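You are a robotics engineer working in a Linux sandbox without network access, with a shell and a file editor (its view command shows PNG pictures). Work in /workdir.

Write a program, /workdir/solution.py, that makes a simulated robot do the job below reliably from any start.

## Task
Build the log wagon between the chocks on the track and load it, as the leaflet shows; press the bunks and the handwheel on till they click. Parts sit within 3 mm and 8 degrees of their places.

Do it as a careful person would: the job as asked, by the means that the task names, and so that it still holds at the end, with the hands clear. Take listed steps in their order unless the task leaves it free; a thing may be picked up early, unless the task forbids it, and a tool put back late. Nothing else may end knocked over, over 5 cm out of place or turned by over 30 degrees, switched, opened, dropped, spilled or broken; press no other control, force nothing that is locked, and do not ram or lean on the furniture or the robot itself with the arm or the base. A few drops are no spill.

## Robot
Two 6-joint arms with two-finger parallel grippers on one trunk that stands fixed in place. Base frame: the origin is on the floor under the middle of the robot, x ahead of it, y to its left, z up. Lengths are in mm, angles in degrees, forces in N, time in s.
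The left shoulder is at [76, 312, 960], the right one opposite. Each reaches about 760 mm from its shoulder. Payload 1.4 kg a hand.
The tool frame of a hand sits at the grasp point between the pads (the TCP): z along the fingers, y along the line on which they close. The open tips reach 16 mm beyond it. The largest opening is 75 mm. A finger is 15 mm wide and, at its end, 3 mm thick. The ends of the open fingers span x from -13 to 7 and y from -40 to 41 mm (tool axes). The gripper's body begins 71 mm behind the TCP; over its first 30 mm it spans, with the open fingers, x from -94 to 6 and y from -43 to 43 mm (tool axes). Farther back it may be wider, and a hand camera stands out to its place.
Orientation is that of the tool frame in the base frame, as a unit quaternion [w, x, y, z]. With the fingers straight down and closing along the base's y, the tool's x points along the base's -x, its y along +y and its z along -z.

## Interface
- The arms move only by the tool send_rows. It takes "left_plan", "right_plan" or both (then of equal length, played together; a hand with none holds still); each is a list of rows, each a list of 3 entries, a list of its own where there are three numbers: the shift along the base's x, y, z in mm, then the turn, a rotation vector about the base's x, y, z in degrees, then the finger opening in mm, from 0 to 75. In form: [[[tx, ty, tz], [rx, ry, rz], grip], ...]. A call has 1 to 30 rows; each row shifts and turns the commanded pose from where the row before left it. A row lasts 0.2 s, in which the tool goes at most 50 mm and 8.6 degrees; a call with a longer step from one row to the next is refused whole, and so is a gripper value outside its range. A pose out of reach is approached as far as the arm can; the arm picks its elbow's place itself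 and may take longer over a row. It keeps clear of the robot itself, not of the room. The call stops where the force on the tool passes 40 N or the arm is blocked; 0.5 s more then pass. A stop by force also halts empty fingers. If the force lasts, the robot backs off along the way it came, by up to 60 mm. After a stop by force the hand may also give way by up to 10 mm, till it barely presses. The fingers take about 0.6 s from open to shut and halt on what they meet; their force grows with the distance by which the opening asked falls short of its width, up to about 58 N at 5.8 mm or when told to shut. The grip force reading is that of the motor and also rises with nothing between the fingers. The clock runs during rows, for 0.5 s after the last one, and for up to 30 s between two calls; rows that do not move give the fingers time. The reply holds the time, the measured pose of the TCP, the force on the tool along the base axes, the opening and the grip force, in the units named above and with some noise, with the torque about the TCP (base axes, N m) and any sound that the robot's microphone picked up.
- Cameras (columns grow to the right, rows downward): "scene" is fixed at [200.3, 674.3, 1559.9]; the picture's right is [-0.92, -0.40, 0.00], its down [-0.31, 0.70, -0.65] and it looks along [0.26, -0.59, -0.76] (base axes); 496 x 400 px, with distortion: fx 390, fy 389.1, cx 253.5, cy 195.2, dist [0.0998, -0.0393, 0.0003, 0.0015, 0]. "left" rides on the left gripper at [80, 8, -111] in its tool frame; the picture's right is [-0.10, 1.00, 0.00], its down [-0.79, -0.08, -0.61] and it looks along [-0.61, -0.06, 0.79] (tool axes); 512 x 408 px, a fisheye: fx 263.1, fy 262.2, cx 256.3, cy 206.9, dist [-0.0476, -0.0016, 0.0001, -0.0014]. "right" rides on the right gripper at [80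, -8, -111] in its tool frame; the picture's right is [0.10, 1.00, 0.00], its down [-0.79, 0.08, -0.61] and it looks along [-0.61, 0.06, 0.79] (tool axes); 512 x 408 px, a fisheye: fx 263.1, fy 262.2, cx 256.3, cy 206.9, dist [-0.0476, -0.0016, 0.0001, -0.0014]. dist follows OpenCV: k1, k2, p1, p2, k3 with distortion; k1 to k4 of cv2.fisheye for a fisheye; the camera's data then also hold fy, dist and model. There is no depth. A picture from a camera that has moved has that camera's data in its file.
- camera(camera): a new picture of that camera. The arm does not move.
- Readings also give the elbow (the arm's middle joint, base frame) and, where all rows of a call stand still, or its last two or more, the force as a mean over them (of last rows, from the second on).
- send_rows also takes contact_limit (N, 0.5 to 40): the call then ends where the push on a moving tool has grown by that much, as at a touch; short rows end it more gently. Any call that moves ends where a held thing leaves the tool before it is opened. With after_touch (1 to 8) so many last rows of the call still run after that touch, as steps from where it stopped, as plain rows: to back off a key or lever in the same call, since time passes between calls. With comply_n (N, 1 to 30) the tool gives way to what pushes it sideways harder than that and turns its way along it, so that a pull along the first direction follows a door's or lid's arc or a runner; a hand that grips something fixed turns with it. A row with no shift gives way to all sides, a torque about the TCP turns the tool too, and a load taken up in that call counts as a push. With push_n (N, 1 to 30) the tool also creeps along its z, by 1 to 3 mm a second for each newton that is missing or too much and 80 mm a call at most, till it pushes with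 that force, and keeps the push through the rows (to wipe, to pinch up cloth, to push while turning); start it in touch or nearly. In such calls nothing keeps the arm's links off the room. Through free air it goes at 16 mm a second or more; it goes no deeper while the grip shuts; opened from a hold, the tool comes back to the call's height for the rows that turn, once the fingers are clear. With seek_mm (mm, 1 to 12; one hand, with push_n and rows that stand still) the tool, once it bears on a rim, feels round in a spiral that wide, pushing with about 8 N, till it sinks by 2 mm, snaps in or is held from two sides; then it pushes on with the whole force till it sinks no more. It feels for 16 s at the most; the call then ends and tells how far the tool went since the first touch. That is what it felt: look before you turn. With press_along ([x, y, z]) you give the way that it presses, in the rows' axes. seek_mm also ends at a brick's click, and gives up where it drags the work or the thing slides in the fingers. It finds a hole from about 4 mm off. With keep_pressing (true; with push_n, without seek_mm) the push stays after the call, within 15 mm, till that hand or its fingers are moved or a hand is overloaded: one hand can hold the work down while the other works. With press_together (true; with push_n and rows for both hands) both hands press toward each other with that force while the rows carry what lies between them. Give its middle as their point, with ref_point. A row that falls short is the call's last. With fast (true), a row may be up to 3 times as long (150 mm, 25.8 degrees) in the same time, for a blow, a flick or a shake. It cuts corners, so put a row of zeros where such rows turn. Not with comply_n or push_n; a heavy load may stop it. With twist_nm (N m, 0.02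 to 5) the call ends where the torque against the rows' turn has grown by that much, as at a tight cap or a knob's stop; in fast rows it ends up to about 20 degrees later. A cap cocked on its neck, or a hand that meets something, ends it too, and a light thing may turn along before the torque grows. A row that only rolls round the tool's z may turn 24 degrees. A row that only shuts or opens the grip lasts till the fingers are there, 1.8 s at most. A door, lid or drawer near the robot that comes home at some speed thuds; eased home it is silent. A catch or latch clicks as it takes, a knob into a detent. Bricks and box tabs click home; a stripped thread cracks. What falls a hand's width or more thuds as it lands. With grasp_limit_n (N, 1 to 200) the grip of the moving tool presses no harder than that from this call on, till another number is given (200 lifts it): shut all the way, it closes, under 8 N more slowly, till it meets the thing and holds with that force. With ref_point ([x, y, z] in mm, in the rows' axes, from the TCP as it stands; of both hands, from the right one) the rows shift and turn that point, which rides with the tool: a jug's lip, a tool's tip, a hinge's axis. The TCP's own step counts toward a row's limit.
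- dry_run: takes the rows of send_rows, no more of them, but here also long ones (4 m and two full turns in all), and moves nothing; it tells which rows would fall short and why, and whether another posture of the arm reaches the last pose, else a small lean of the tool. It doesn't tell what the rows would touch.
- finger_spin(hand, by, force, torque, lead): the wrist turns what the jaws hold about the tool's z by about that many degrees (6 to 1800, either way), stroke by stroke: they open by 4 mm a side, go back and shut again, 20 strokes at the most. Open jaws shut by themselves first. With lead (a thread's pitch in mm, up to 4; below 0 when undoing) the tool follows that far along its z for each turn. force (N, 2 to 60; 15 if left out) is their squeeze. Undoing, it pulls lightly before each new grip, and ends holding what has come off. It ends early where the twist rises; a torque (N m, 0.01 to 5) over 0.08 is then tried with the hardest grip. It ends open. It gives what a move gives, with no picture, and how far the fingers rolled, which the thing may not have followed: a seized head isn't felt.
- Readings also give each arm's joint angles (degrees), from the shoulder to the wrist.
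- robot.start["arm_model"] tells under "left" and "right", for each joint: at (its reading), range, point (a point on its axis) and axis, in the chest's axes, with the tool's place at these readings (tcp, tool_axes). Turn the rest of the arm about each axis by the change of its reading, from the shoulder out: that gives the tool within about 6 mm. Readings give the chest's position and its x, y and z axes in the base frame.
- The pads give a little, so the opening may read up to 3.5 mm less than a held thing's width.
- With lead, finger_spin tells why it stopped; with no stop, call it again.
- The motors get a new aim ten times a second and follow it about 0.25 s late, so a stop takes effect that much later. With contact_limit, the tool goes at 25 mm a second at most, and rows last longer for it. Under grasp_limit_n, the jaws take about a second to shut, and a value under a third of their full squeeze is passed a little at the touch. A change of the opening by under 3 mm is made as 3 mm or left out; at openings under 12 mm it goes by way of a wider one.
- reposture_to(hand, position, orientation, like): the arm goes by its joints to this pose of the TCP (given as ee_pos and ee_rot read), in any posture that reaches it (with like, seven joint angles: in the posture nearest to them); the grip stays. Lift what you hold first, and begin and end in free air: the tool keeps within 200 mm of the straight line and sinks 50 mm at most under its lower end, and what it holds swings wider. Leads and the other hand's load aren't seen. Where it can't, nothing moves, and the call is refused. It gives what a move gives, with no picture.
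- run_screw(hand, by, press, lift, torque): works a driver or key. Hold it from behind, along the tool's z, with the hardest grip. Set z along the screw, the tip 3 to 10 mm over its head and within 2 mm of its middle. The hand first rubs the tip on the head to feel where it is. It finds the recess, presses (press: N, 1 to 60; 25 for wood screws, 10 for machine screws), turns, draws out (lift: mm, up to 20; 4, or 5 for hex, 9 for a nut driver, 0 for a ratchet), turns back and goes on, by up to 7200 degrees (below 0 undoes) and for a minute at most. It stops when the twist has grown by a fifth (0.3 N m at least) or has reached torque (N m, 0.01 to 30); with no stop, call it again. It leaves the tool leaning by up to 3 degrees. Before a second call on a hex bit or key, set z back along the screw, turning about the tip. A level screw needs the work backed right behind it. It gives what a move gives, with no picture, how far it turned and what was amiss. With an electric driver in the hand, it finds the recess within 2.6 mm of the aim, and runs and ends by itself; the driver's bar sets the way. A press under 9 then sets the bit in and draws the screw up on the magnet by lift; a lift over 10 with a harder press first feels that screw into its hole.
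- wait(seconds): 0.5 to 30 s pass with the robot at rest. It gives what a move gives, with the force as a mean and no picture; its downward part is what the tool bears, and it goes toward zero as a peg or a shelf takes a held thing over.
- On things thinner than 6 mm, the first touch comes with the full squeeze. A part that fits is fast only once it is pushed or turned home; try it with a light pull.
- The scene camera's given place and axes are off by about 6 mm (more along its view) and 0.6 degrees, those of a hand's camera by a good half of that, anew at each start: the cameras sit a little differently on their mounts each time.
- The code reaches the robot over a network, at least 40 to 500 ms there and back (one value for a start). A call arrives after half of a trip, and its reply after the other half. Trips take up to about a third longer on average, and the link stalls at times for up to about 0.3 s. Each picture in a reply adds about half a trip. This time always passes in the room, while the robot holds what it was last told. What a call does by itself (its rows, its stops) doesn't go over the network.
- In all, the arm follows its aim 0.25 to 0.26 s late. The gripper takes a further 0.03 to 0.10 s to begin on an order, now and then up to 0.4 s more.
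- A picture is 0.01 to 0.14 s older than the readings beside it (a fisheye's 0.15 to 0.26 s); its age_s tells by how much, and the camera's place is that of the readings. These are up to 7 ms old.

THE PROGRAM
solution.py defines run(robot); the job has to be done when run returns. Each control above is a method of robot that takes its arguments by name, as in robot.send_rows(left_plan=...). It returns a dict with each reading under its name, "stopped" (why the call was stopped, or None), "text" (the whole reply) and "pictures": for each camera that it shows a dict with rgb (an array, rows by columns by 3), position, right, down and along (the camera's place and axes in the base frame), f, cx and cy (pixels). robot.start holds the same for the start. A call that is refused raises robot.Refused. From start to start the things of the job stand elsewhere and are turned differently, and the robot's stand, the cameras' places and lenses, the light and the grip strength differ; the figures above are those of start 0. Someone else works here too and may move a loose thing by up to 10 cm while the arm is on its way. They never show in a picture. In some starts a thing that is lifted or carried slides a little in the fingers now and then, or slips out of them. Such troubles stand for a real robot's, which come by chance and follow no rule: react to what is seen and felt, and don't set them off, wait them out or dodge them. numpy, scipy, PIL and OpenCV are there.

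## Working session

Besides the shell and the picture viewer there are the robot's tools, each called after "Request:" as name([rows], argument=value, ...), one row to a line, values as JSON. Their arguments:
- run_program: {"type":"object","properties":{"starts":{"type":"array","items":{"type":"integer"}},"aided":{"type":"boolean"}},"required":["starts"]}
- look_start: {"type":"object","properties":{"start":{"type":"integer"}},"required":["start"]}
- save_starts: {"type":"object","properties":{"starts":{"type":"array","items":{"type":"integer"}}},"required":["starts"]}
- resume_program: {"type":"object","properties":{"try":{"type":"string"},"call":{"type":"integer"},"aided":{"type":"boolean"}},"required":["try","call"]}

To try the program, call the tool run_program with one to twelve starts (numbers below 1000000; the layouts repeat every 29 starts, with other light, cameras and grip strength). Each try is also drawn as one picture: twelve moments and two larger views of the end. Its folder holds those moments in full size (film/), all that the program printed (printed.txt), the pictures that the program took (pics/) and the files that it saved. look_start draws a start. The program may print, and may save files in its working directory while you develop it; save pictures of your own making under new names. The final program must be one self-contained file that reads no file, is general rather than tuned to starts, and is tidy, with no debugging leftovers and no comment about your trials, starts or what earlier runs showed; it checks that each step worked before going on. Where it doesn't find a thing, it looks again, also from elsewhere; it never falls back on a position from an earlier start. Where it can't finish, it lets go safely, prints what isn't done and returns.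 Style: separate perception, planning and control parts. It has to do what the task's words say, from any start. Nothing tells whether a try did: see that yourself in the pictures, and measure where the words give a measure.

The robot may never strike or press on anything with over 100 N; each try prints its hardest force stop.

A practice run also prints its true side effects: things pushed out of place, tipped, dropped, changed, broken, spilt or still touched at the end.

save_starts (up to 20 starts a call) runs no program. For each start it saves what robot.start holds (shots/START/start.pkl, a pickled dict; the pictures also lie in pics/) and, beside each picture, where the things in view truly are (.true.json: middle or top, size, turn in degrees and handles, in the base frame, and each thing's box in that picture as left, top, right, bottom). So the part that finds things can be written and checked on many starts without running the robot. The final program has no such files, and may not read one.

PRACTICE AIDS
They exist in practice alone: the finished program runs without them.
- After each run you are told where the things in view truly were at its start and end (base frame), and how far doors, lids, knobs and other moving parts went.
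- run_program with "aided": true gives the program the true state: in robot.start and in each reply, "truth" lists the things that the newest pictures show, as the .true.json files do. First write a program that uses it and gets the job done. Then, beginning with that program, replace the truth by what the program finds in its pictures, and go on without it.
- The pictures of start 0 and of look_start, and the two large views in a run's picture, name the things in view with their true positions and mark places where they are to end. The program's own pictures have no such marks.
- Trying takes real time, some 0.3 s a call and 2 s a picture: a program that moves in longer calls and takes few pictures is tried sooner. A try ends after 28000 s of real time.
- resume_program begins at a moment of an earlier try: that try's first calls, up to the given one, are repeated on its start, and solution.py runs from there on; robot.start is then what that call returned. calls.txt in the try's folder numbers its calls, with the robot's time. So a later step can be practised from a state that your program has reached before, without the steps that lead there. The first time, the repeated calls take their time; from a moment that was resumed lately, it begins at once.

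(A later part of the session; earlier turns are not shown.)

Request:
run_program(starts=[87,88,89,90,91,92,93,94,100,111,113,115])

```text
start 87: the program ran to its end; ended at 1996 s after 1051 calls; force stops 0; side effects: none; picture: runs/069_start87/film.png
truly, at the start (base frame, mm): wheelset middle [405.0, -98.0, 764.0], turned -116.0 degrees; wheelset middle [468.0, -175.0, 768.0], turned -89.0 degrees; wagon frame middle [511.0, 403.0, 785.0], turned 5.0 degrees; knuckle coupler middle [551.0, 319.0, 756.0], turned -85.0 degrees; knuckle coupler middle [700.0, 369.0, 748.0], turned 62.0 degrees; stake middle [398.0, 304.0, 783.0], turned -85.0 degrees; stake middle [435.0, 308.0, 783.0], turned -85.0 degrees; stake middle [471.0, 311.0, 783.0], turned -85.0 degrees; stake middle [508.0, 315.0, 783.0], turned -85.0 degrees; log middle [664.0, -186.0, 765.0], turned -89.0 degrees; log middle [608.0, -187.0, 765.0], turned -89.0 degrees; log middle [552.0, -188.0, 765.0], turned -89.0 degrees; log bunk middle [469.0, -229.0, 757.0], turned -89.0 degrees; log bunk middle [432.0, -272.0, 757.0], turned -93.0 degrees; brake handwheel middle [751.0, 351.0, 748.0], turned -46.0 degrees; wagon frame board middle [515.0, 363.0, 752.0], turned -85.0 degrees
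truly, at the end (base frame, mm): wheelset middle [586.0, 152.0, 784.0], turned -90.0 degrees; wheelset middle [586.0, 48.0, 784.0], turned -90.0 degrees; wagon frame middle [587.0, 100.0, 810.0], turned -90.0 degrees; knuckle coupler middle [587.0, 225.0, 803.0], turned 90.0 degrees; knuckle coupler middle [587.0, -26.0, 803.0], turned -90.0 degrees; stake middle [551.0, 48.0, 850.0], turned 139.0 degrees; stake middle [621.0, 152.0, 850.0], turned -36.0 degrees; stake middle [622.0, 47.0, 850.0], turned -172.0 degrees; stake middle [551.0, 152.0, 850.0], turned -162.0 degrees; log middle [587.0, 100.0, 870.0], turned -90.0 degrees; log middle [571.0, 98.0, 845.0], turned -90.0 degrees; log middle [602.0, 100.0, 845.0], turned 90.0 degrees; log bunk middle [587.0, 48.0, 823.0], turned -91.0 degrees; log bunk middle [587.0, 152.0, 823.0], turned 90.0 degrees; brake handwheel middle [560.0, 2.0, 845.0], turned -99.0 degrees; wagon frame board middle [515.0, 364.0, 752.0], turned -85.0 degrees
The wagon is built and loaded.
calls 1051 cpu 268

start 88: the program ran to its end; ended at 1853 s after 930 calls; force stops 0; side effects: none; picture: runs/069_start88/film.png
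truly, at the start (base frame, mm): wheelset middle [320.0, -99.0, 760.0], turned -94.0 degrees; wheelset middle [311.0, -201.0, 768.0], turned -7.0 degrees; wagon frame middle [425.0, 349.0, 785.0], turned 5.0 degrees; knuckle coupler middle [465.0, 265.0, 756.0], turned -85.0 degrees; knuckle coupler middle [636.0, 279.0, 748.0], turned 166.0 degrees; stake middle [312.0, 250.0, 783.0], turned -85.0 degrees; stake middle [349.0, 254.0, 783.0], turned -85.0 degrees; stake middle [385.0, 257.0, 783.0], turned -85.0 degrees; stake middle [422.0, 260.0, 783.0], turned -85.0 degrees; log middle [559.0, -225.0, 765.0], turned -90.0 degrees; log middle [503.0, -225.0, 765.0], turned -90.0 degrees; log middle [447.0, -225.0, 765.0], turned -90.0 degrees; log bunk middle [387.0, -347.0, 752.0], turned 88.0 degrees; log bunk middle [438.0, -119.0, 757.0], turned -99.0 degrees; brake handwheel middle [601.0, 327.0, 748.0], turned -93.0 degrees; wheel and log board middle [445.0, -225.0, 748.0], turned -90.0 degrees
truly, at the end (base frame, mm): wheelset middle [485.0, -2.0, 784.0], turned -90.0 degrees; wheelset middle [486.0, 102.0, 784.0], turned -90.0 degrees; wagon frame middle [485.0, 49.0, 810.0], turned -90.0 degrees; knuckle coupler middle [486.0, -76.0, 803.0], turned -90.0 degrees; knuckle coupler middle [485.0, 175.0, 803.0], turned 90.0 degrees; stake middle [520.0, 101.0, 850.0], turned -43.0 degrees; stake middle [450.0, 102.0, 850.0], turned 103.0 degrees; stake middle [520.0, -2.0, 850.0], turned -135.0 degrees; stake middle [450.0, -3.0, 850.0], turned 150.0 degrees; log middle [485.0, 48.0, 870.0], turned -90.0 degrees; log middle [469.0, 50.0, 845.0], turned 90.0 degrees; log middle [501.0, 49.0, 845.0], turned -90.0 degrees; log bunk middle [485.0, -3.0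, 823.0], turned 90.0 degrees; log bunk middle [485.0, 101.0, 823.0], turned -90.0 degrees; brake handwheel middle [459.0, -49.0, 845.0], turned -86.0 degrees; wagon frame board middle [430.0, 309.0, 752.0], turned -84.0 degrees
The wagon is built and loaded.
calls 930 cpu 274

start 89: the program ran to its end; ended at 1746 s after 905 calls; force stops 0; side effects: none; picture: runs/069_start89/film.png
truly, at the start (base frame, mm): wheelset middle [270.0, 10.0, 764.0], turned 43.0 degrees; wheelset middle [299.0, -103.0, 768.0], turned -91.0 degrees; wagon frame middle [373.0, 457.0, 785.0], turned -2.0 degrees; knuckle coupler middle [402.0, 369.0, 756.0], turned -92.0 degrees; knuckle coupler middle [489.0, 348.0, 756.0], turned 30.0 degrees; stake middle [248.0, 374.0, 783.0], turned -92.0 degrees; stake middle [285.0, 372.0, 783.0], turned -92.0 degrees; stake middle [322.0, 371.0, 783.0], turned -92.0 degrees; stake middle [359.0, 370.0, 783.0], turned -92.0 degrees; log middle [495.0, -119.0, 765.0], turned -91.0 degrees; log middle [439.0, -119.0, 765.0], turned -91.0 degrees; log middle [383.0, -118.0, 765.0], turned -91.0 degrees; log bunk middle [299.0, -157.0, 757.0], turned -91.0 degrees; log bunk middle [278.0, -216.0, 757.0], turned -97.0 degrees; brake handwheel middle [687.0, 370.0, 748.0], turned 74.0 degrees; chocked track middle [435.0, 150.0, 758.0], turned -90.0 degrees
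truly, at the end (base frame, mm): wheelset middle [435.0, 202.0, 784.0], turned 90.0 degrees; wheelset middle [436.0, 98.0, 784.0], turned -90.0 degrees; wagon frame middle [436.0, 150.0, 810.0], turned -90.0 degrees; knuckle coupler middle [437.0, 24.0, 803.0], turned -90.0 degrees; knuckle coupler middle [435.0, 276.0, 803.0], turned 90.0 degrees; stake middle [401.0, 202.0, 850.0], turned 28.0 degrees; stake middle [473.0, 99.0, 850.0], turned 108.0 degrees; stake middle [401.0, 98.0, 850.0], turned 159.0 degrees; stake middle [473.0, 202.0, 850.0], turned 140.0 degrees; log middle [437.0, 151.0, 870.0], turned -90.0 degrees; log middle [421.0, 150.0, 845.0], turned -90.0 degrees; log middle [453.0, 150.0, 845.0], turned -90.0 degrees; log bunk middle [437.0, 98.0, 823.0], turned -89.0 degrees; log bunk middle [436.0, 202.0, 823.0], turned -90.0 degrees; brake handwheel middle [411.0, 52.0, 845.0], turned -42.0 degrees; wagon frame board middle [372.0, 417.0, 752.0], turned -92.0 degrees
The wagon is built and loaded.
calls 905 cpu 238

start 90: the program ran to its end; ended at 2091 s after 1189 calls; force stops 0; side effects: none; picture: runs/069_start90/film.png
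truly, at the start (base frame, mm): wheelset middle [393.0, -135.0, 764.0], turned 67.0 degrees; wheelset middle [462.0, -210.0, 768.0], turned -88.0 degrees; wagon frame middle [527.0, 367.0, 785.0], turned -2.0 degrees; knuckle coupler middle [573.0, 291.0, 756.0], turned 164.0 degrees; knuckle coupler middle [786.0, 347.0, 748.0], turned 69.0 degrees; stake middle [401.0, 284.0, 783.0], turned -92.0 degrees; stake middle [438.0, 283.0, 783.0], turned -92.0 degrees; stake middle [475.0, 281.0, 783.0], turned -92.0 degrees; stake middle [512.0, 280.0, 783.0], turned -92.0 degrees; log middle [658.0, -217.0, 765.0], turned -88.0 degrees; log middle [604.0, -289.0, 765.0], turned 90.0 degrees; log middle [546.0, -221.0, 765.0], turned -88.0 degrees; log bunk middle [464.0, -264.0, 757.0], turned -88.0 degrees; log bunk middle [431.0, -349.0, 755.0], turned 168.0 degrees; brake handwheel middle [700.0, 243.0, 748.0], turned -175.0 degrees; wheel and log board middle [544.0, -221.0, 748.0], turned -88.0 degrees
truly, at the end (base frame, mm): wheelset middle [586.0, 102.0, 784.0], turned 90.0 degrees; wheelset middle [586.0, -2.0, 784.0], turned -90.0 degrees; wagon frame middle [587.0, 50.0, 810.0], turned -90.0 degrees; knuckle coupler middle [587.0, 176.0, 803.0], turned 90.0 degrees; knuckle coupler middle [586.0, -76.0, 803.0], turned -90.0 degrees; stake middle [550.0, 102.0, 850.0], turned -11.0 degrees; stake middle [550.0, -1.0, 850.0], turned -140.0 degrees; stake middle [623.0, 102.0, 850.0], turned -153.0 degrees; stake middle [622.0, -3.0, 850.0], turned -117.0 degrees; log middle [586.0, 50.0, 869.0], turned -90.0 degrees; log middle [569.0, 50.0, 845.0], turned 90.0 degrees; log middle [604.0, 50.0, 845.0], turned -91.0 degrees; log bunk middle [587.0,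 -2.0, 823.0], turned -91.0 degrees; log bunk middle [587.0, 102.0, 823.0], turned -90.0 degrees; brake handwheel middle [560.0, -48.0, 845.0], turned 174.0 degrees; wagon frame board middle [526.0, 327.0, 752.0], turned -92.0 degrees
The wagon is built and loaded.
calls 1189 cpu 292

start 91: the program ran to its end; ended at 1426 s after 895 calls; force stops 0; side effects: none; picture: runs/069_start91/film.png
truly, at the start (base frame, mm): wheelset middle [292.0, -56.0, 764.0], turned 33.0 degrees; wheelset middle [310.0, -161.0, 768.0], turned -88.0 degrees; wagon frame middle [401.0, 401.0, 785.0], turned -5.0 degrees; knuckle coupler middle [426.0, 312.0, 756.0], turned -95.0 degrees; knuckle coupler middle [490.0, 285.0, 756.0], turned -42.0 degrees; stake middle [272.0, 324.0, 783.0], turned -95.0 degrees; stake middle [309.0, 321.0, 783.0], turned -95.0 degrees; stake middle [346.0, 318.0, 783.0], turned -95.0 degrees; stake middle [383.0, 315.0, 783.0], turned -95.0 degrees; log middle [506.0, -169.0, 765.0], turned -88.0 degrees; log middle [450.0, -170.0, 765.0], turned -88.0 degrees; log middle [394.0, -172.0, 765.0], turned -88.0 degrees; log bunk middle [272.0, -230.0, 757.0], turned 98.0 degrees; log bunk middle [313.0, -293.0, 755.0], turned 78.0 degrees; brake handwheel middle [627.0, 332.0, 748.0], turned -155.0 degrees; wagon frame board middle [398.0, 362.0, 752.0], turned -95.0 degrees
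truly, at the end (base frame, mm): wheelset middle [435.0, 152.0, 784.0], turned 90.0 degrees; wagon frame middle [434.0, 100.0, 810.0], turned -90.0 degrees; knuckle coupler middle [434.0, -26.0, 803.0], turned -90.0 degrees; stake middle [470.0, 152.0, 850.0], turned -42.0 degrees; stake middle [470.0, 47.0, 850.0], turned 139.0 degrees; stake middle [399.0, 48.0, 850.0], turned -162.0 degrees; stake middle [399.0, 152.0, 850.0], turned 98.0 degrees; log middle [451.0, 99.0, 845.0], turned -90.0 degrees; log middle [435.0, 99.0, 870.0], turned -90.0 degrees; log middle [418.0, 100.0, 845.0], turned -90.0 degrees; log bunk middle [434.0, 152.0, 823.0], turned 90.0 degrees; log bunk middle [434.0, 48.0, 823.0], turned 90.0 degrees; brake handwheel middle [408.0, 2.0, 845.0], turned 90.0 degrees; wagon frame board middle [399.0, 362.0, 752.0], turned -95.0 degrees; yellow duster middle [504.0, -413.0, 765.0], its own corners [[488.0, -449.0, 743.0], [380.0, -430.0, 747.0], [462.0, -417.0, 794.0], [622.0, -449.0, 744.0]], 27% lying open; wheel and log board middle [391.0, -172.0, 748.0], turned -88.0 degrees
The wagon is built and loaded.
calls 895 cpu 243

start 92: the program ran to its end; ended at 1769 s after 1019 calls; force stops 0; side effects: none; picture: runs/069_start92/film.png
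truly, at the start (base frame, mm): wheelset middle [371.0, -70.0, 764.0], turned -36.0 degrees; wheelset middle [385.0, -160.0, 768.0], turned 73.0 degrees; wagon frame middle [522.0, 410.0, 785.0], turned 8.0 degrees; knuckle coupler middle [437.0, 286.0, 756.0], turned -1.0 degrees; knuckle coupler middle [571.0, 340.0, 756.0], turned -81.0 degrees; stake middle [374.0, 308.0, 783.0], turned -81.0 degrees; stake middle [410.0, 314.0, 783.0], turned -81.0 degrees; stake middle [447.0, 320.0, 783.0], turned -81.0 degrees; stake middle [483.0, 325.0, 783.0], turned -81.0 degrees; log middle [610.0, -190.0, 765.0], turned -93.0 degrees; log middle [555.0, -187.0, 765.0], turned -93.0 degrees; log middle [499.0, -185.0, 765.0], turned -93.0 degrees; log bunk middle [413.0, -221.0, 757.0], turned -93.0 degrees; log bunk middle [411.0, -269.0, 757.0], turned -93.0 degrees; brake handwheel middle [635.0, 358.0, 756.0], turned -152.0 degrees; wheel and log board middle [497.0, -184.0, 748.0], turned -93.0 degrees
truly, at the end (base frame, mm): wheelset middle [536.0, 48.0, 784.0], turned 91.0 degrees; wagon frame middle [536.0, 100.0, 810.0], turned -89.0 degrees; knuckle coupler middle [538.0, -26.0, 803.0], turned -89.0 degrees; knuckle coupler middle [534.0, 226.0, 803.0], turned 91.0 degrees; stake middle [571.0, 49.0, 850.0], turned -138.0 degrees; stake middle [570.0, 153.0, 850.0], turned -20.0 degrees; stake middle [500.0, 152.0, 850.0], turned 161.0 degrees; stake middle [501.0, 48.0, 850.0], turned -179.0 degrees; log middle [536.0, 101.0, 870.0], turned 90.0 degrees; log middle [521.0, 100.0, 845.0], turned -90.0 degrees; log middle [552.0, 101.0, 845.0], turned -89.0 degrees; log bunk middle [536.0, 48.0, 823.0], turned -89.0 degrees; log bunk middle [535.0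, 152.0, 823.0], turned 91.0 degrees; brake handwheel middle [511.0, 2.0, 845.0], turned -140.0 degrees; wagon frame board middle [487.0, 375.0, 752.0], turned -81.0 degrees; yellow duster middle [604.0, -412.0, 765.0], its own corners [[588.0, -449.0, 743.0], [480.0, -430.0, 747.0], [562.0, -416.0, 794.0], [722.0, -448.0, 744.0]], 27% lying open
The wagon is built and loaded.
calls 1019 cpu 283

start 93: the program ran to its end; ended at 1780 s after 1031 calls; force stops 0; side effects: none; picture: runs/069_start93/film.png
truly, at the start (base frame, mm): wheelset middle [413.0, -25.0, 764.0], turned 157.0 degrees; wheelset middle [413.0, -111.0, 768.0], turned -90.0 degrees; wagon frame middle [495.0, 455.0, 785.0], turned 0.0 degrees; knuckle coupler middle [527.0, 368.0, 756.0], turned -90.0 degrees; knuckle coupler middle [573.0, 368.0, 756.0], turned -90.0 degrees; stake middle [373.0, 367.0, 783.0], turned -90.0 degrees; stake middle [410.0, 367.0, 783.0], turned -90.0 degrees; stake middle [447.0, 367.0, 783.0], turned -90.0 degrees; stake middle [484.0, 367.0, 783.0], turned -90.0 degrees; log middle [609.0, -125.0, 765.0], turned -90.0 degrees; log middle [553.0, -125.0, 765.0], turned -90.0 degrees; log middle [497.0, -125.0, 765.0], turned -90.0 degrees; log bunk middle [358.0, -169.0, 757.0], turned -104.0 degrees; log bunk middle [411.0, -232.0, 757.0], turned 79.0 degrees; brake handwheel middle [653.0, 425.0, 748.0], turned -63.0 degrees; wagon frame board middle [495.0, 415.0, 752.0], turned -90.0 degrees
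truly, at the end (base frame, mm): wheelset middle [536.0, 202.0, 784.0], turned -90.0 degrees; wheelset middle [536.0, 98.0, 784.0], turned -90.0 degrees; wagon frame middle [537.0, 150.0, 810.0], turned -90.0 degrees; knuckle coupler middle [536.0, 276.0, 803.0], turned 90.0 degrees; knuckle coupler middle [537.0, 24.0, 803.0], turned -90.0 degrees; stake middle [573.0, 202.0, 850.0], turned -101.0 degrees; stake middle [500.0, 201.0, 850.0], turned 118.0 degrees; stake middle [500.0, 98.0, 850.0], turned 118.0 degrees; stake middle [573.0, 98.0, 850.0], turned -59.0 degrees; log middle [537.0, 150.0, 869.0], turned 90.0 degrees; log middle [519.0, 149.0, 845.0], turned -90.0 degrees; log middle [554.0, 151.0, 845.0], turned -90.0 degrees; log bunk middle [537.0, 98.0, 823.0], turned -90.0 degrees; log bunk middle [536.0, 202.0, 823.0], turned 91.0 degrees; brake handwheel middle [511.0, 52.0, 845.0], turned -159.0 degrees; wagon frame board middle [496.0, 415.0, 752.0], turned -90.0 degrees
The wagon is built and loaded.
calls 1031 cpu 266

start 94: the program ran to its end; ended at 2288 s after 1364 calls; force stops 0; side effects: none; picture: runs/069_start94/film.png
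truly, at the start (base frame, mm): wheelset middle [455.0, -58.0, 768.0], turned -92.0 degrees; wheelset middle [466.0, -119.0, 768.0], turned -88.0 degrees; wagon frame middle [545.0, 455.0, 785.0], turned 0.0 degrees; knuckle coupler middle [574.0, 341.0, 756.0], turned -118.0 degrees; knuckle coupler middle [798.0, 365.0, 748.0], turned -78.0 degrees; stake middle [423.0, 367.0, 783.0], turned -90.0 degrees; stake middle [460.0, 367.0, 783.0], turned -90.0 degrees; stake middle [497.0, 367.0, 783.0], turned -90.0 degrees; stake middle [534.0, 367.0, 783.0], turned -90.0 degrees; log middle [647.0, -142.0, 765.0], turned -92.0 degrees; log middle [591.0, -140.0, 765.0], turned -92.0 degrees; log middle [535.0, -137.0, 765.0], turned -92.0 degrees; log bunk middle [450.0, -173.0, 757.0], turned -93.0 degrees; log bunk middle [448.0, -221.0, 757.0], turned -93.0 degrees; brake handwheel middle [631.0, 375.0, 756.0], turned 55.0 degrees; wheel and log board middle [533.0, -137.0, 748.0], turned -92.0 degrees
truly, at the end (base frame, mm): wheelset middle [586.0, 202.0, 784.0], turned -90.0 degrees; wheelset middle [586.0, 98.0, 784.0], turned -90.0 degrees; wagon frame middle [587.0, 150.0, 810.0], turned -90.0 degrees; knuckle coupler middle [586.0, 276.0, 803.0], turned 90.0 degrees; knuckle coupler middle [587.0, 24.0, 803.0], turned -90.0 degrees; stake middle [551.0, 203.0, 850.0], turned -52.0 degrees; stake middle [551.0, 98.0, 850.0], turned 131.0 degrees; stake middle [622.0, 98.0, 850.0], turned -65.0 degrees; stake middle [622.0, 201.0, 850.0], turned -53.0 degrees; log middle [586.0, 150.0, 870.0], turned -90.0 degrees; log middle [570.0, 150.0, 845.0], turned -90.0 degrees; log middle [602.0, 150.0, 845.0], turned 90.0 degrees; log bunk middle [587.0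, 98.0, 823.0], turned -90.0 degrees; log bunk middle [586.0, 202.0, 823.0], turned -91.0 degrees; brake handwheel middle [561.0, 52.0, 845.0], turned 73.0 degrees; wagon frame board middle [545.0, 415.0, 752.0], turned -90.0 degrees
The wagon is built and loaded.
calls 1364 cpu 420

start 100: the program ran to its end; ended at 2632 s after 1669 calls; force stops 0; side effects: none; picture: runs/069_start100/film.png
truly, at the start (base frame, mm): wheelset middle [392.0, -69.0, 764.0], turned 51.0 degrees; wheelset middle [412.0, -172.0, 768.0], turned -90.0 degrees; wagon frame middle [500.0, 412.0, 785.0], turned -4.0 degrees; knuckle coupler middle [449.0, 292.0, 756.0], turned 177.0 degrees; knuckle coupler middle [582.0, 283.0, 756.0], turned -40.0 degrees; stake middle [372.0, 333.0, 783.0], turned -94.0 degrees; stake middle [408.0, 331.0, 783.0], turned -94.0 degrees; stake middle [445.0, 328.0, 783.0], turned -94.0 degrees; stake middle [482.0, 325.0, 783.0], turned -94.0 degrees; log middle [607.0, -186.0, 765.0], turned -90.0 degrees; log middle [551.0, -186.0, 765.0], turned -90.0 degrees; log middle [495.0, -186.0, 765.0], turned -90.0 degrees; log bunk middle [411.0, -226.0, 757.0], turned -90.0 degrees; log bunk middle [371.0, -300.0, 756.0], turned -164.0 degrees; brake handwheel middle [647.0, 331.0, 750.0], turned 100.0 degrees; wagon frame board middle [497.0, 372.0, 752.0], turned -94.0 degrees
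truly, at the end (base frame, mm): wheelset middle [536.0, 48.0, 784.0], turned -90.0 degrees; wagon frame middle [536.0, 100.0, 810.0], turned -90.0 degrees; knuckle coupler middle [536.0, -26.0, 803.0], turned -90.0 degrees; knuckle coupler middle [536.0, 226.0, 803.0], turned 90.0 degrees; stake middle [501.0, 48.0, 850.0], turned -164.0 degrees; stake middle [571.0, 48.0, 850.0], turned -167.0 degrees; stake middle [571.0, 152.0, 850.0], turned -105.0 degrees; stake middle [501.0, 152.0, 850.0], turned -15.0 degrees; log middle [536.0, 99.0, 870.0], turned -90.0 degrees; log middle [520.0, 100.0, 845.0], turned -90.0 degrees; log middle [552.0, 98.0, 845.0], turned -90.0 degrees; log bunk middle [536.0, 48.0, 823.0], turned -90.0 degrees; log bunk middle [536.0, 152.0, 823.0], turned 90.0 degrees; brake handwheel middle [510.0, 2.0, 845.0], turned 99.0 degrees; wagon frame board middle [497.0, 372.0, 752.0], turned -94.0 degrees; yellow duster middle [603.0, -413.0, 764.0], its own corners [[587.0, -450.0, 743.0], [478.0, -429.0, 746.0], [558.0, -419.0, 792.0], [722.0, -448.0, 743.0]], 28% lying open
The wagon is built and loaded.
calls 1669 cpu 412

start 111: the program ran to its end; ended at 1868 s after 1271 calls; force stops 0; side effects: none; picture: runs/069_start111/film.png
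truly, at the start (base frame, mm): wheelset middle [417.0, -25.0, 764.0], turned -129.0 degrees; wheelset middle [447.0, -132.0, 768.0], turned -86.0 degrees; wagon frame middle [526.0, 453.0, 785.0], turned 0.0 degrees; knuckle coupler middle [557.0, 365.0, 756.0], turned -90.0 degrees; knuckle coupler middle [776.0, 391.0, 748.0], turned -51.0 degrees; stake middle [403.0, 366.0, 783.0], turned -90.0 degrees; stake middle [440.0, 365.0, 783.0], turned -90.0 degrees; stake middle [477.0, 365.0, 783.0], turned -90.0 degrees; stake middle [514.0, 365.0, 783.0], turned -90.0 degrees; log middle [644.0, -132.0, 765.0], turned -86.0 degrees; log middle [588.0, -136.0, 765.0], turned -86.0 degrees; log middle [532.0, -140.0, 765.0], turned -86.0 degrees; log bunk middle [451.0, -186.0, 757.0], turned -86.0 degrees; log bunk middle [454.0, -234.0, 757.0], turned -86.0 degrees; brake handwheel middle [702.0, 370.0, 748.0], turned -144.0 degrees; wheel and log board middle [530.0, -140.0, 748.0], turned -86.0 degrees
truly, at the end (base frame, mm): wheelset middle [586.0, 202.0, 784.0], turned -90.0 degrees; wheelset middle [585.0, 98.0, 784.0], turned -90.0 degrees; wagon frame middle [586.0, 150.0, 810.0], turned -91.0 degrees; knuckle coupler middle [587.0, 276.0, 803.0], turned 89.0 degrees; knuckle coupler middle [585.0, 24.0, 803.0], turned -91.0 degrees; stake middle [550.0, 98.0, 850.0], turned 152.0 degrees; stake middle [551.0, 202.0, 850.0], turned -162.0 degrees; stake middle [622.0, 202.0, 850.0], turned -169.0 degrees; stake middle [621.0, 98.0, 850.0], turned -60.0 degrees; log middle [602.0, 149.0, 845.0], turned -91.0 degrees; log middle [586.0, 150.0, 870.0], turned -90.0 degrees; log middle [569.0, 150.0, 845.0], turned -90.0 degrees; log bunk middle [586.0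, 98.0, 823.0], turned 89.0 degrees; log bunk middle [587.0, 202.0, 823.0], turned 90.0 degrees; brake handwheel middle [559.0, 52.0, 845.0], turned 133.0 degrees; wagon frame board middle [526.0, 412.0, 752.0], turned -90.0 degrees
The wagon is built and loaded.
calls 1271 cpu 310

start 113: the program ran to its end; ended at 1519 s after 978 calls; force stops 1, the hardest at 40 N; side effects: none; picture: runs/069_start113/film.png
truly, at the start (base frame, mm): wheelset middle [289.0, -186.0, 768.0], turned -127.0 degrees; wheelset middle [313.0, -261.0, 768.0], turned -90.0 degrees; wagon frame middle [386.0, 319.0, 785.0], turned 2.0 degrees; knuckle coupler middle [420.0, 233.0, 756.0], turned -88.0 degrees; knuckle coupler middle [539.0, 226.0, 754.0], turned -22.0 degrees; stake middle [266.0, 227.0, 783.0], turned -88.0 degrees; stake middle [303.0, 228.0, 783.0], turned -88.0 degrees; stake middle [340.0, 230.0, 783.0], turned -88.0 degrees; stake middle [377.0, 231.0, 783.0], turned -88.0 degrees; log middle [509.0, -275.0, 765.0], turned -90.0 degrees; log middle [453.0, -275.0, 765.0], turned -90.0 degrees; log middle [397.0, -275.0, 765.0], turned -90.0 degrees; log bunk middle [329.0, -379.0, 757.0], turned -4.0 degrees; log bunk middle [239.0, -386.0, 751.0], turned -173.0 degrees; brake handwheel middle [592.0, 203.0, 748.0], turned -94.0 degrees; wheel and log board middle [395.0, -275.0, 748.0], turned -90.0 degrees
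truly, at the end (base frame, mm): wheelset middle [436.0, -52.0, 784.0], turned -90.0 degrees; wheelset middle [436.0, 52.0, 784.0], turned -90.0 degrees; wagon frame middle [437.0, 0.0, 810.0], turned -90.0 degrees; knuckle coupler middle [437.0, -126.0, 803.0], turned -90.0 degrees; stake middle [401.0, -52.0, 850.0], turned -91.0 degrees; stake middle [401.0, 52.0, 850.0], turned -81.0 degrees; stake middle [474.0, -53.0, 850.0], turned -133.0 degrees; stake middle [472.0, 52.0, 850.0], turned -60.0 degrees; log middle [439.0, -1.0, 870.0], turned -89.0 degrees; log middle [423.0, 0.0, 845.0], turned 91.0 degrees; log middle [453.0, 1.0, 845.0], turned -89.0 degrees; log bunk middle [437.0, 52.0, 823.0], turned 90.0 degrees; log bunk middle [437.0, -52.0, 823.0], turned -90.0 degrees; brake handwheel middle [411.0, -98.0, 845.0], turned -118.0 degrees; wheel and log board middle [395.0, -275.0, 748.0], turned -90.0 degrees; yellow duster middle [504.0, -513.0, 765.0], its own corners [[488.0, -549.0, 743.0], [380.0, -530.0, 747.0], [462.0, -517.0, 794.0], [622.0, -549.0, 744.0]], 27% lying open
The wagon is built and loaded.
calls 978 cpu 269

start 115: the program ran to its end; ended at 1646 s after 1026 calls; force stops 0; side effects: none; picture: runs/069_start115/film.png
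truly, at the start (base frame, mm): wheelset middle [273.0, -214.0, 768.0], turned 117.0 degrees; wheelset middle [312.0, -296.0, 768.0], turned -88.0 degrees; wagon frame middle [385.0, 296.0, 785.0], turned 3.0 degrees; knuckle coupler middle [422.0, 211.0, 756.0], turned -87.0 degrees; knuckle coupler middle [687.0, 250.0, 748.0], turned -25.0 degrees; stake middle [268.0, 202.0, 783.0], turned -87.0 degrees; stake middle [305.0, 204.0, 783.0], turned -87.0 degrees; stake middle [342.0, 206.0, 783.0], turned -87.0 degrees; stake middle [379.0, 208.0, 783.0], turned -87.0 degrees; log middle [508.0, -304.0, 765.0], turned -88.0 degrees; log middle [452.0, -306.0, 765.0], turned -88.0 degrees; log middle [396.0, -307.0, 765.0], turned -88.0 degrees; log bunk middle [314.0, -350.0, 757.0], turned -88.0 degrees; log bunk middle [225.0, -327.0, 751.0], turned 13.0 degrees; brake handwheel middle [528.0, 198.0, 756.0], turned -88.0 degrees; chocked track middle [435.0, 0.0, 758.0], turned -90.0 degrees
truly, at the end (base frame, mm): wheelset middle [436.0, -52.0, 784.0], turned 90.0 degrees; wheelset middle [436.0, 52.0, 784.0], turned -90.0 degrees; wagon frame middle [436.0, -1.0, 810.0], turned -90.0 degrees; knuckle coupler middle [435.0, 125.0, 803.0], turned 90.0 degrees; knuckle coupler middle [435.0, -127.0, 803.0], turned -90.0 degrees; stake middle [400.0, -52.0, 850.0], turned 47.0 degrees; stake middle [401.0, 51.0, 850.0], turned -140.0 degrees; stake middle [471.0, 51.0, 850.0], turned -123.0 degrees; stake middle [471.0, -53.0, 850.0], turned -54.0 degrees; log middle [435.0, 0.0, 870.0], turned -90.0 degrees; log middle [450.0, -1.0, 845.0], turned -90.0 degrees; log middle [419.0, -1.0, 845.0], turned 90.0 degrees; log bunk middle [436.0, 51.0, 823.0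], turned -90.0 degrees; log bunk middle [436.0, -53.0, 823.0], turned -91.0 degrees; brake handwheel middle [410.0, -99.0, 845.0], turned -114.0 degrees; wheel and log board middle [395.0, -307.0, 748.0], turned -88.0 degrees
The wagon is built and loaded.
calls 1026 cpu 278
```

```bash
cd /workdir; for r in runs/069_start*; do echo "== $r  snaps heard: $(grep -c -E 'heard:.*(snap|click)' $r/log.txt) pops: $(grep -c -E 'heard:.*pop' $r/log.txt) thuds: $(grep -c -E 'heard:.*thud' $r/log.txt)"; grep -E "PRINT|RAKED|BLOCKERS" $r/log.txt | grep -v "calls\|is built" | cut -c1-130; done; ls runs/069_start113 | head -30 | tr '\n' ' '
```

```text
== runs/069_start100  snaps heard: 4 pops: 1 thuds: 0
[513 203s] PRINT handwheel: the fingers shut to 0 mm on the handwheel
[761 255s] PRINT handwheel: the handwheel does not go in
[954 285s] PRINT handwheel: the handwheel does not go in
[1203 330s] PRINT right bunk: the bunk is not where it was
[1236 334s] PRINT right bunk: the bunk is not where it was
[1267 339s] PRINT right bunk: the bunk is not where it was
[1301 343s] PRINT right bunk: the bunk is not where it was
== runs/069_start111  snaps heard: 3 pops: 0 thuds: 0
[390 149s]    rake RAKED [725.99 300.53 747.61] r 663
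[976 252s] PRINT near stake of the left bunk: the near stake of the left bunk can't be put in with this grip
[976 252s] PRINT near stake of the left bunk: the near stake of the left bunk can't be put in with this grip
== runs/069_start113  snaps heard: 3 pops: 0 thuds: 0
[288 129s] PRINT right coupler: the fingers shut to 24 mm on the coupler
== runs/069_start115  snaps heard: 3 pops: 0 thuds: 0
== runs/069_start87  snaps heard: 3 pops: 0 thuds: 0
== runs/069_start88  snaps heard: 3 pops: 0 thuds: 0
== runs/069_start89  snaps heard: 3 pops: 0 thuds: 0
== runs/069_start90  snaps heard: 3 pops: 0 thuds: 0
[382 134s]    rake RAKED [723.2  314.2  747.75] r 665
[1075 268s] PRINT top log: the top log can't be put in with this grip
[1075 268s] PRINT top log: the top log can't be put in with this grip
[1160 285s] PRINT last look: the stake is not where it was
== runs/069_start91  snaps heard: 3 pops: 0 thuds: 0
== runs/069_start92  snaps heard: 3 pops: 0 thuds: 0
== runs/069_start93  snaps heard: 3 pops: 0 thuds: 0
[1002 260s] PRINT last look: the stake is not where it was
== runs/069_start94  snaps heard: 3 pops: 0 thuds: 0
[349 155s]    rake RAKED [716.21 291.6  747.32] r 654
[438 185s] PRINT right coupler: the coupler is not where it was
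[777 256s] PRINT handwheel: the handwheel does not go in
[789 265s] PRINT handwheel: the left arm was stopped: out of reach
[974 294s] PRINT far stake of the left bunk: the frame is not where it was
[1127 324s] PRINT far log: the right arm was stopped: stopped in row 6 (right hand): the held thing left the tool; the commanded p
calls.txt cp_0065.pkl cp_0111.pkl cp_0155.pkl cp_0204.pkl cp_0247.pkl cp_0272.pkl cp_0296.pkl cp_0338.pkl cp_0400.pkl cp_0435.pkl cp_0491.pkl cp_0544.pkl cp_0582.pkl cp_0650.pkl cp_0700.pkl cp_0752.pkl cp_0800.pkl cp_0850.pkl cp_0912.pkl f film film.png lens.pkl log.txt o pics printed.txt solution.py w 
```

View /workdir/runs/069_start113/film.png

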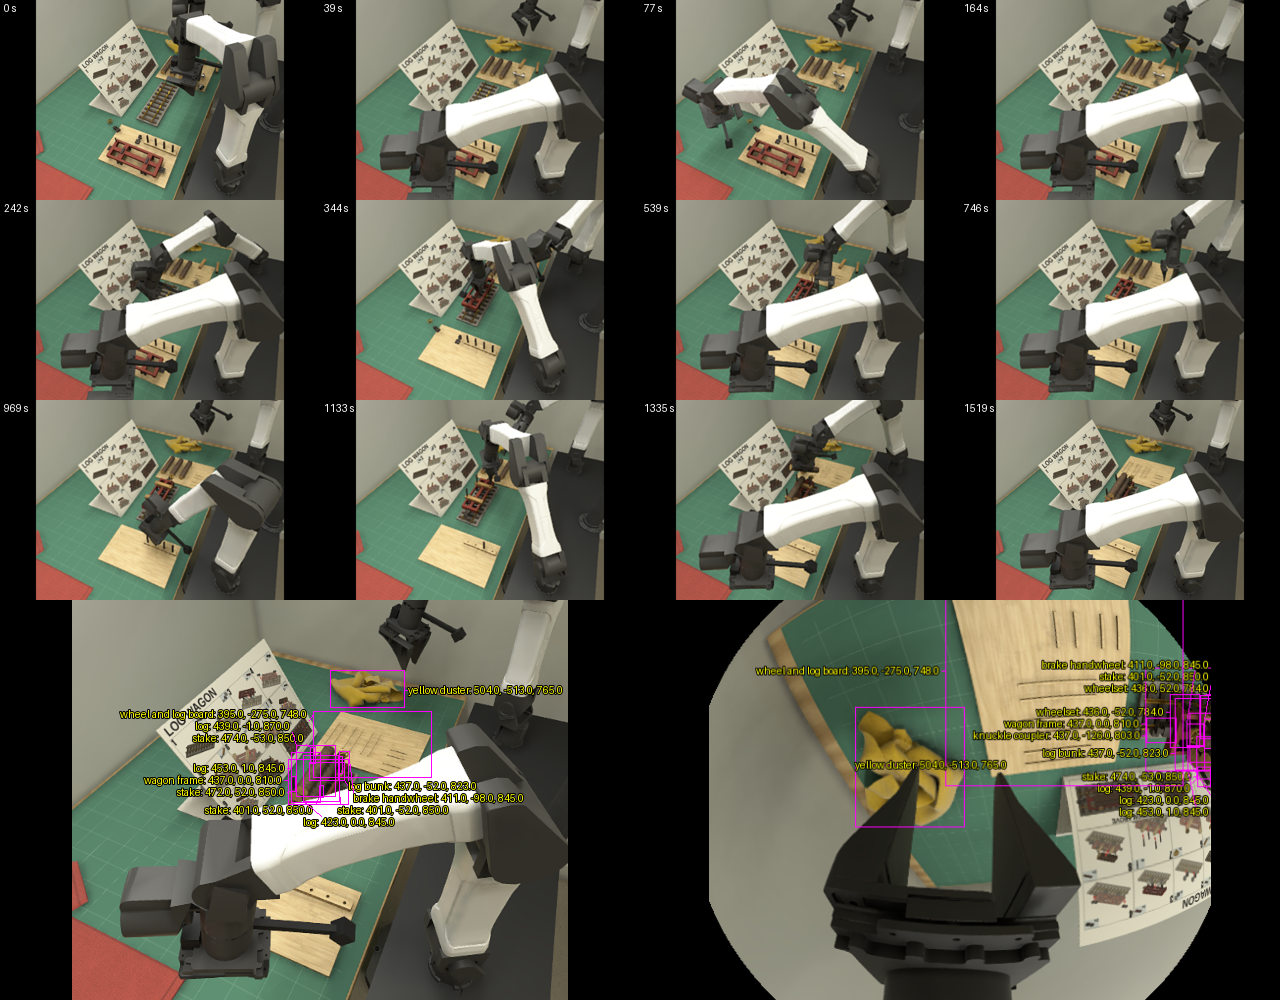

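```bash
cd /workdir && cat dev/lg.sh; W=190 dev/lg.sh 069_start100 500 1060 | grep -v "^\S* \S*  *glide" | cut -c1-175 | head -130
```

```text
#!/bin/bash
# lg.sh RUN FROM TO [all]
if [ -z "$4" ]; then F='look \|own moved\|refine\|glide\|checkpoint\|withdraw'; else F='checkpoint\|withdraw'; fi
awk -F'[][ ]' -v a=$2 -v b=$3 '$2>=a && $2<=b' /workdir/runs/$1/log.txt | grep -v "$F" | sed -E 's/(left|right) joints allow a turn about the tool.s z of: \[[^]]*\]//; s/; the commanded pose is now the measured one//; s/ +/ /g; s/^\[([0-9]+) [0-9]+s\]/\1/' | cut -c1-${W:-170}
500 run RESULT right bunk [0.28 0.03 0.38] 0.3
500 PLAN handwheel [645.8 331.27 751.01] left cost 4.1 take [ 0.5 0. -0.87] 41 put [ 0.43 -0.25 -0.87] 31 stage [430.32 -27.25 746.77] 4.3s
513 PRINT handwheel: the fingers shut to 0 mm on the handwheel
520 FIND handwheel 1 3 views -> [] 1
520 FIND handwheel 1 3 views -> [] 8
526 FIND handwheel 1 3 views -> [array([692.06, 347.66, 749.41])] 6
526 search [686.92 346.39 745.63]
526 PLAN handwheel [692.06 347.66 749.41] left cost 4.4 take [ 0.61 0.35 -0.71] 41 put [-0. -0.71 -0.71] 31 stage [436.42 -24.99 746.38] 1.9s
539 take opening 23.9
551 let_go [ 2.4 -0.9 -1.7]
552 set_down None
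559 FIND handwheel 1 3 views -> [array([434.81, -30.21, 750.54])] 0
559 search [436.37 -25.17 746.75]
559 PLAN handwheel [434.81 -30.21 750.54] right cost 2.3 take [ 0.18 0.53 -0.83] 42 put [ 0.3 -0.17 -0.94] 34 stage None 0.1s
573 take opening 24.2
609 align [0.25 0.37 8.16] 0.7
619 lower 3.5 [-1.04 1.01 6.9 ] 1.4 [-0.9 -1.7 2.5]
648 align [-0.01 0.6 8.59] 0.4
659 lower 3.5 [-0.26 -0.13 6.75] 1.3 [0.6 0.3 4.1]
669 align [-0.13 0.52 7.22] 0.1
680 lower 3.5 [-1.25 0.86 7.07] 1.9 [-0.7 -0.1 2.9]
692 align [-0.36 -1. 8.5 ] 0.4
702 lower 3.5 [-0.1 -0.97 6.27] 0.1 [-2.5 -1.5 2.3]
723 align [-0.74 -0.68 8.7 ] 0.2
732 lower 3.5 [-1.64 -0.02 6.44] 0.5 [4.3 1.6 4. ]
751 align [0.89 0.34 7.96] 0.3
760 lower 3.5 [0.25 1.54 6.45] 0.9 [2.9 0.6 3.3]
761 PRINT handwheel: the handwheel does not go in
776 align [ 0.28 -0.75 7.73] 0.7
783 lower 3.5 [ 1.17 -0.4 5.49] 2.4 [-7.6 -3.5 2.9]
806 align [ 0.11 -0.02 7.99] 0.7
813 lower 3.5 [0.76 1.17 6.72] 0.4 [-7.7 -3.1 1.5]
835 align [-0.08 0.67 8.2 ] 0.8
843 lower 3.5 [1.64 1.11 5.79] 3.8 [-4. -4.9 4.1]
863 align [ 0.36 -1.31 8.51] 0.2
870 lower 3.5 [ 0.08 -0.77 8.08] 0.7 [-7.2 -4.1 4.8]
914 align [-0.19 -0.18 6.5 ] 0.3
920 lower 3.5 [-1.8 1.3 8.45] 2.0 [ 4.3 -1.4 7. ]
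945 align [0.74 0.24 8.69] 0.5
953 lower 3.5 [0.15 0.41 9.46] 1.0 [-5.4 -2.9 2.6]
954 PRINT handwheel: the handwheel does not go in
965 let_go [ 0. 0.4 -2.1]
966 set_down None
966 put_away None
973 FIND handwheel 1 3 views -> [] 1
973 FIND handwheel 1 3 views -> [array([388.89, 113.7 , 750.09])] 1
973 search [384.19 115.73 746.08]
973 PLAN handwheel [388.89 113.7 750.09] left cost 1.9 take [-0.08 0.12 -0.99] 42 put [ 0. -0.69 -0.72] 34 stage None 0.3s
989 take opening 23.2
1005 align [-0.17 -0.27 7.13] 0.3
1012 lower 3.5 [0.18 0.06 4.76] 0.3 [ 1.3 -0.4 0. ]
1020 lower 2 [0.34 0.03 1.55] 1.5 [1.3 0.5 3.3]
1022 let_go [ 0.8 -0.6 -3.2]
1024 run RESULT handwheel [-0.26 0.11 1.28] 0.0
1024 PLAN snapping ('cost 0.0 0.2', [0.5, 0.0, -0.87], [0.17, -0.05, -0.98], [536.0, 152.0, 829.0]) 0.7s
1047 bear left 7 clicks 2 F [ 3.3 -0.7 13.2] tip [535.74 152.6 828.28] strain [ 0. 0.6 0.3 0.7 1.4 -0.3]
1048 bear right 6 clicks 2 F [-5. -3.4 5.8] tip [512.06 2.02 845.79] strain [ 0. 0.6 0.4 2.1 -0.7 -0. ]
1049 bear left 10 clicks 2 F [-3.7 1.3 13.5] tip [535.62 152.62 827.48] strain [ 0. 0.9 0.5 1. 2.2 -0.4]
1050 bear right 12 clicks 2 F [-3.1 -2.7 12.1] tip [511.23 1.48 843.95] strain [ 0. 1.2 0.7 4.1 -1.4 -0. ]
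1051 bear left 14 clicks 2 F [ 1.1 -0.2 19. ] tip [535.06 152.79 825.75] strain [ 0. 1.3 0.7 1.3 2.9 -0.5]
1052 bear right 18 clicks 2 F [ 1. 0.7 20.2] tip [509.02 0.08 840.64] strain [ 0. 1.8 1.1 5.9 -2.1 -0. ]
1053 bear left 17 clicks 2 F [-1.2 1.3 20.8] tip [535.33 152.84 825.77] strain [ 0. 1.6 0.9 1.7 3.7 -0.7]
1054 >> send_rows {} None / heard: snap
1054 bear right 24 clicks 3 F [-0.6 -0.7 20.9] tip [507.38 -1.13 838.26] strain [ 0. 2.4 1.4 7.8 -2.9 -0. ]
1055 bear right 0 clicks 3 F [4.8 3.6 3.6] tip [512.48 2.04 845.48] strain [0. 0. 0. 0. 0. 0.]
1056 bear left 0 clicks 3 F [ 4.9 -1.5 6. ] tip [537.15 151.76 829.14] strain [0. 0. 0. 0. 0. 0.]
1058 let_go [ 0.5 0.1 -2.1]
```

```bash
cd /workdir && W=200 dev/lg.sh 069_start100 573 665 a | cut -c1-190 | head -70; W=170 dev/lg.sh 069_start100 1058 1340 | grep -v FIND | head -50
```

```text
573 look 573 right share 0.95 innov [ 0.25 0.13 -0.39 -0.1 0.03 -0.01] doubt 0.22
573 handwheel 0.61/118 own moved [ 1.63 0.58 0.9 -0.14 6.44 -0.2 ] at [440.4 -26.61 767.33]
573 take opening 24.2
578 look 577 right share 0.97 innov [ 1.15 -1.48 0.07 -0.12 0.16 -0.15] doubt 0.38
578 look 578 left share 0.93 innov [ 0.19 0.55 1.61 -0.17 -0.16 -0.06] doubt 0.68
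578 handwheel 0.47/119 0.52/122 own moved [-0.13 -0.18 0.01 -0.17 0.42 -0.01] at [510.48 -0.74 864.84]
578 frame 0.74/342 0.75/308 own moved [-0.09 0.05 0.02 0.22 -0.24 -0.03] at [535.87 100.39 774.48]
581 look 580 right share 0.97 innov [-0.87 0.05 -0.27 -0.01 0.33 0.08] doubt 0.31
581 look 581 left share 0.93 innov [-0.03 0.09 0.23 -0. 0.03 0.04] doubt 0.57
581 handwheel 0.44/120 0.49/124 own moved [-0.22 0.12 0.74 -0.5 0.45 -0.07] at [507.89 2.8 849.1 ]
581 frame 0.80/350 0.76/305 own moved [-0.11 0.03 0.33 -0.01 0.06 -0.02] at [535.94 100.54 774.82]
581 glide right left -1.2 off [-2.08 0.3 ] F [5.5 2.6 0.4] 0 calls
583 glide right left -0.1 off [-1.45 0.16] F [4.3 2. 0.8] 2 calls
587 look 586 right share 0.97 innov [ 0.63 0.24 0.36 0.14 -0.24 -0.07] doubt 0.30
587 look 587 left share 0.93 innov [-0.04 -0.06 -0.04 0.02 0.05 -0. ] doubt 0.53
587 handwheel 0.50/121 0.53/124 own moved [ 0.14 -0.07 -0.77 -0.54 0.09 -0.11] at [513.14 3.44 855.2 ]
587 frame 0.75/329 0.77/305 own moved [-0.04 -0.03 -0.03 0. 0.05 0.06] at [535.97 100.6 774.8 ]
589 glide right left 0.2 off [ 0.6 -0.33] F [2.7 0.7 0.5] 2 calls
590 glide right left -0.8 off [-0.98 -1.09] F [ 6.3 2.6 -0.2] 1 calls
594 look 593 right share 0.97 innov [-0.9 -0.19 -0.88 -0.03 0.21 0.01] doubt 0.29
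594 look 594 left share 0.93 innov [-0.14 -0.03 0.07 -0. 0.02 -0.05] doubt 0.52
594 handwheel 0.49/117 0.55/137 own moved [-2.12 0.28 0.69 -0.44 -6.66 -0.12] at [509.59 0.71 848.46]
594 frame 0.75/333 0.77/304 own moved [ 0.12 0.05 0.02 -0.01 0.03 -0.03] at [536.05 100.53 774.84]
594 glide right left -1.7 off [-0.58 -1.65] F [6.5 4. 0.3] 0 calls
595 glide right left 0.0 off [-0.51 -1.27] F [4.7 1.8 0.2] 1 calls
599 look 598 right share 0.97 innov [ 0.61 0.04 1.03 0.05 -0.09 0.04] doubt 0.31
599 look 599 left share 0.93 innov [ 0.31 -0.02 0.07 0.05 -0.04 0.07] doubt 0.51
599 handwheel 0.52/119 0.53/123 own moved [ 0.47 -0.29 -0.92 0.87 0.2 0.33] at [510.72 2.25 858.29]
599 frame 0.78/360 0.77/306 own moved [ 0.1 -0.01 -0.16 0.05 -0.16 -0.07] at [536. 100.46 774.66]
606 glide right left -1.7 off [-0.46 0.15] F [2. 1.4 1.4] 7 calls
609 glide right left -0.3 off [ 0.37 -0.25] F [0.3 0.9 1.1] 3 calls
609 align [0.25 0.37 8.16] 0.7
617 glide right left 0.9 off [-0.63 0.11] F [-0.9 -1.7 2.5] 8 calls
619 look 618 right share 0.97 innov [ 1.32 -1.36 0.85 -0.02 -0.13 -0.21] doubt 0.28
619 look 619 left share 0.93 innov [-0.18 -0.32 0.08 -0.04 0.03 -0.01] doubt 0.50
619 handwheel 0.51/118 0.56/124 own moved [ 0.02 0.2 0.59 -0.43 0.3 -0.08] at [510.88 1.53 843.44]
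619 frame 0.74/338 0.75/294 own moved [-1.1 -0.06 2.41 -0.02 2.66 -0.01] at [535.95 101.61 777.05]
619 lower 3.5 [-1.04 1.01 6.9 ] 1.4 [-0.9 -1.7 2.5]
623 look 622 right share 0.97 innov [-1.37 1.32 -1.07 0.15 0.3 0.19] doubt 0.29
623 look 623 left share 0.93 innov [ 0. -0.03 0.1 0.01 -0.02 0. ] doubt 0.50
623 handwheel 0.55/118 0.49/122 own moved [-0.08 -0.02 0.25 -0.22 0.41 -0.03] at [507.74 0.79 848.95]
623 frame 0.78/349 0.78/303 own moved [ 1.46 -0.71 -2.24 0.13 -2.61 1.14] at [535.26 100.17 774.83]
623 glide right left -1.3 off [-3.29 -0.87] F [4.1 1. 0.5] 0 calls
627 glide right left 0.3 off [-0.75 0.5 ] F [0.9 0.5 0.5] 4 calls
631 look 630 right share 0.97 innov [ 0.6 -0.28 0.39 -0.18 -0.19 0.01] doubt 0.31
631 look 631 left share 0.92 innov [-0.06 -0.09 0.18 0.02 0.03 -0.02] doubt 0.51
631 handwheel 0.49/119 0.50/125 own moved [-0.05 0.04 -0.01 -0.28 -0.07 -0.1 ] at [513.08 1.68 855.75]
631 frame 0.74/347 0.78/303 own moved [ 0.05 0.09 -0.15 0.08 -0.17 -0.1 ] at [535.35 100.12 774.68]
632 glide right left -0.6 off [ 0.33 -1.03] F [ 3.9 1.7 -0.3] 1 calls
636 glide right left -2.7 off [-1.32 -0.68] F [7.5 1.2 2. ] 4 calls
640 look 639 right share 0.97 innov [-0.52 0.4 -0.42 0.09 0.14 -0.06] doubt 0.30
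640 look 640 left share 0.93 innov [-0.05 -0.12 0.03 0.01 0. -0.02] doubt 0.51
640 handwheel 0.54/118 0.56/123 own moved [ 0.18 -0.02 -0.32 0.05 -0.02 0.02] at [511.53 2.37 856.82]
640 frame 0.74/351 0.77/303 own moved [-0.13 -0.03 0.15 -0.03 -0.02 -0.07] at [535.33 100.26 774.82]
643 glide right left 0.2 off [-0.43 0.06] F [6.1 1.7 0.3] 3 calls
648 glide right left 0.1 off [0.6 0.02] F [3.2 1.6 0.8] 5 calls
648 align [-0.01 0.6 8.59] 0.4
657 glide right left 2.0 off [-0.48 0.39] F [0.6 0.3 4.1] 9 calls
659 look 658 right share 0.97 innov [ 0.44 -0.33 0.82 0.1 -0.04 -0.05] doubt 0.28
659 look 659 left share 0.93 innov [-0.15 -0.11 0.03 -0.02 -0.02 -0.02] doubt 0.51
659 handwheel 0.61/119 0.53/125 own moved [ 0.2 0.06 -0.06 -0.14 0.34 0.01] at [510.78 2.31 845.43]
659 frame 0.78/338 0.79/286 own moved [-0.32 0.07 0.08 -0.11 0.27 -0.04] at [535.38 100.6 774.89]
659 lower 3.5 [-0.26 -0.13 6.75] 1.3 [0.6 0.3 4.1]
663 look 662 right share 0.97 innov [-0.34 -0.42 -1.91 -0.21 0.13 0.05] doubt 0.30
663 look 663 left share 0.93 innov [-0.02 -0.01 -0.01 0.01 0.01 -0.01] doubt 0.51
663 handwheel 0.56/119 0.45/122 own moved [-0.1 0.09 0.09 -0.26 0.01 -0.09] at [511.6 1.61 852.57]
663 frame 0.76/345 0.77/302 own moved [ 0.36 0.42 -0.11 0.21 -0.15 -0.1 ] at [535.83 100.26 774.8 ]
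1058 let_go [ 0.5 0.1 -2.1]
1061 run SNAPPED handwheel [-0.21 -0.21 0.44] 0.8
1061 PLAN far stake of the right bunk [408.43 330.43 781.91] left cost 0.6 take [ 0.35 0.36 -0.87] 24 put [ 0.44 -0.25 -0.86] 16 stage None 0.2s
1075 take opening 6.8
1095 align [ 0.22 -0.43 9.84] 0.6
1105 lower 5.5 [0.58 0.53 3.9 ] 1.4 [-2.3 0.5 0.3]
1108 lower 2 [0.52 0.52 0.41] 1.4 [1.4 0.7 0.5]
1110 let_go [-1.4 0.9 -1.6]
1112 run RESULT far stake of the right bunk [ 0.18 0.3 -0.57] 0.2
1112 PLAN far stake of the left bunk [445.18 327.55 782.36] left cost 0.5 take [ 0.4 0.31 -0.87] 24 put [ 0.49 0.08 -0.87] 16 stage None 0.1s
1126 take opening 6.8
1139 align [ 0.15 -0.19 10.67] 0.5
1146 lower 5.5 [0.04 0.59 4.68] 0.4 [ 1. -0.3 1. ]
1149 lower 2 [0.07 0.03 1.28] 0.6 [-2. -0.3 -0.2]
1151 >> send_rows {} None / heard: pop
1151 let_go [-3.7 2. -1.4]
1153 run RESULT far stake of the left bunk [-0.02 0.39 -1.03] 0.1
1187 find_unsnapped UNSNAPPED [('left bunk', True, [0.5, 0.2, 0.9]), ('right bunk', False, [0.7, 0.0, 2.5]), ('handwheel', True, [0.9, 0.1, 0.5])]
1187 PLAN snapping ('cost 0.0 0.8', [0.65, -0.0, -0.76], [0.08, -0.33, -0.94], [536.0, 153.0, 829.0]) 0.8s
1203 PRINT right bunk: the bunk is not where it was
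1219 search [536.27 47.47 817.17]
1219 PLAN snapping ('cost 0.0 0.8', [0.65, -0.0, -0.76], [0.08, -0.33, -0.94], [537.0, 152.0, 829.0]) 0.8s
1236 PRINT right bunk: the bunk is not where it was
1252 search [536.42 47.44 817.15]
1252 PLAN snapping ('cost 0.0 0.8', [0.65, -0.0, -0.76], [0.08, -0.33, -0.94], [537.0, 152.0, 829.0]) 0.9s
1267 PRINT right bunk: the bunk is not where it was
1283 search [536.43 47.4 817.03]
1283 PLAN snapping ('cost 0.0 0.8', [0.65, -0.0, -0.76], [0.08, -0.33, -0.94], [537.0, 152.0, 829.0]) 0.8s
1301 PRINT right bunk: the bunk is not where it was
1317 search [536.4 47.43 817.08]
1317 PLAN snapping ('cost 0.0 0.8', [0.65, -0.0, -0.76], [0.08, -0.33, -0.94], [537.0, 152.0, 829.0]) 0.8s
1340 bear left 7 clicks 3 F [-5.3 1. 7. ] tip [536.88 148.71 828.23] strain [ 0. 0.6 0.3 -0.1 2.8 -0.5]
```

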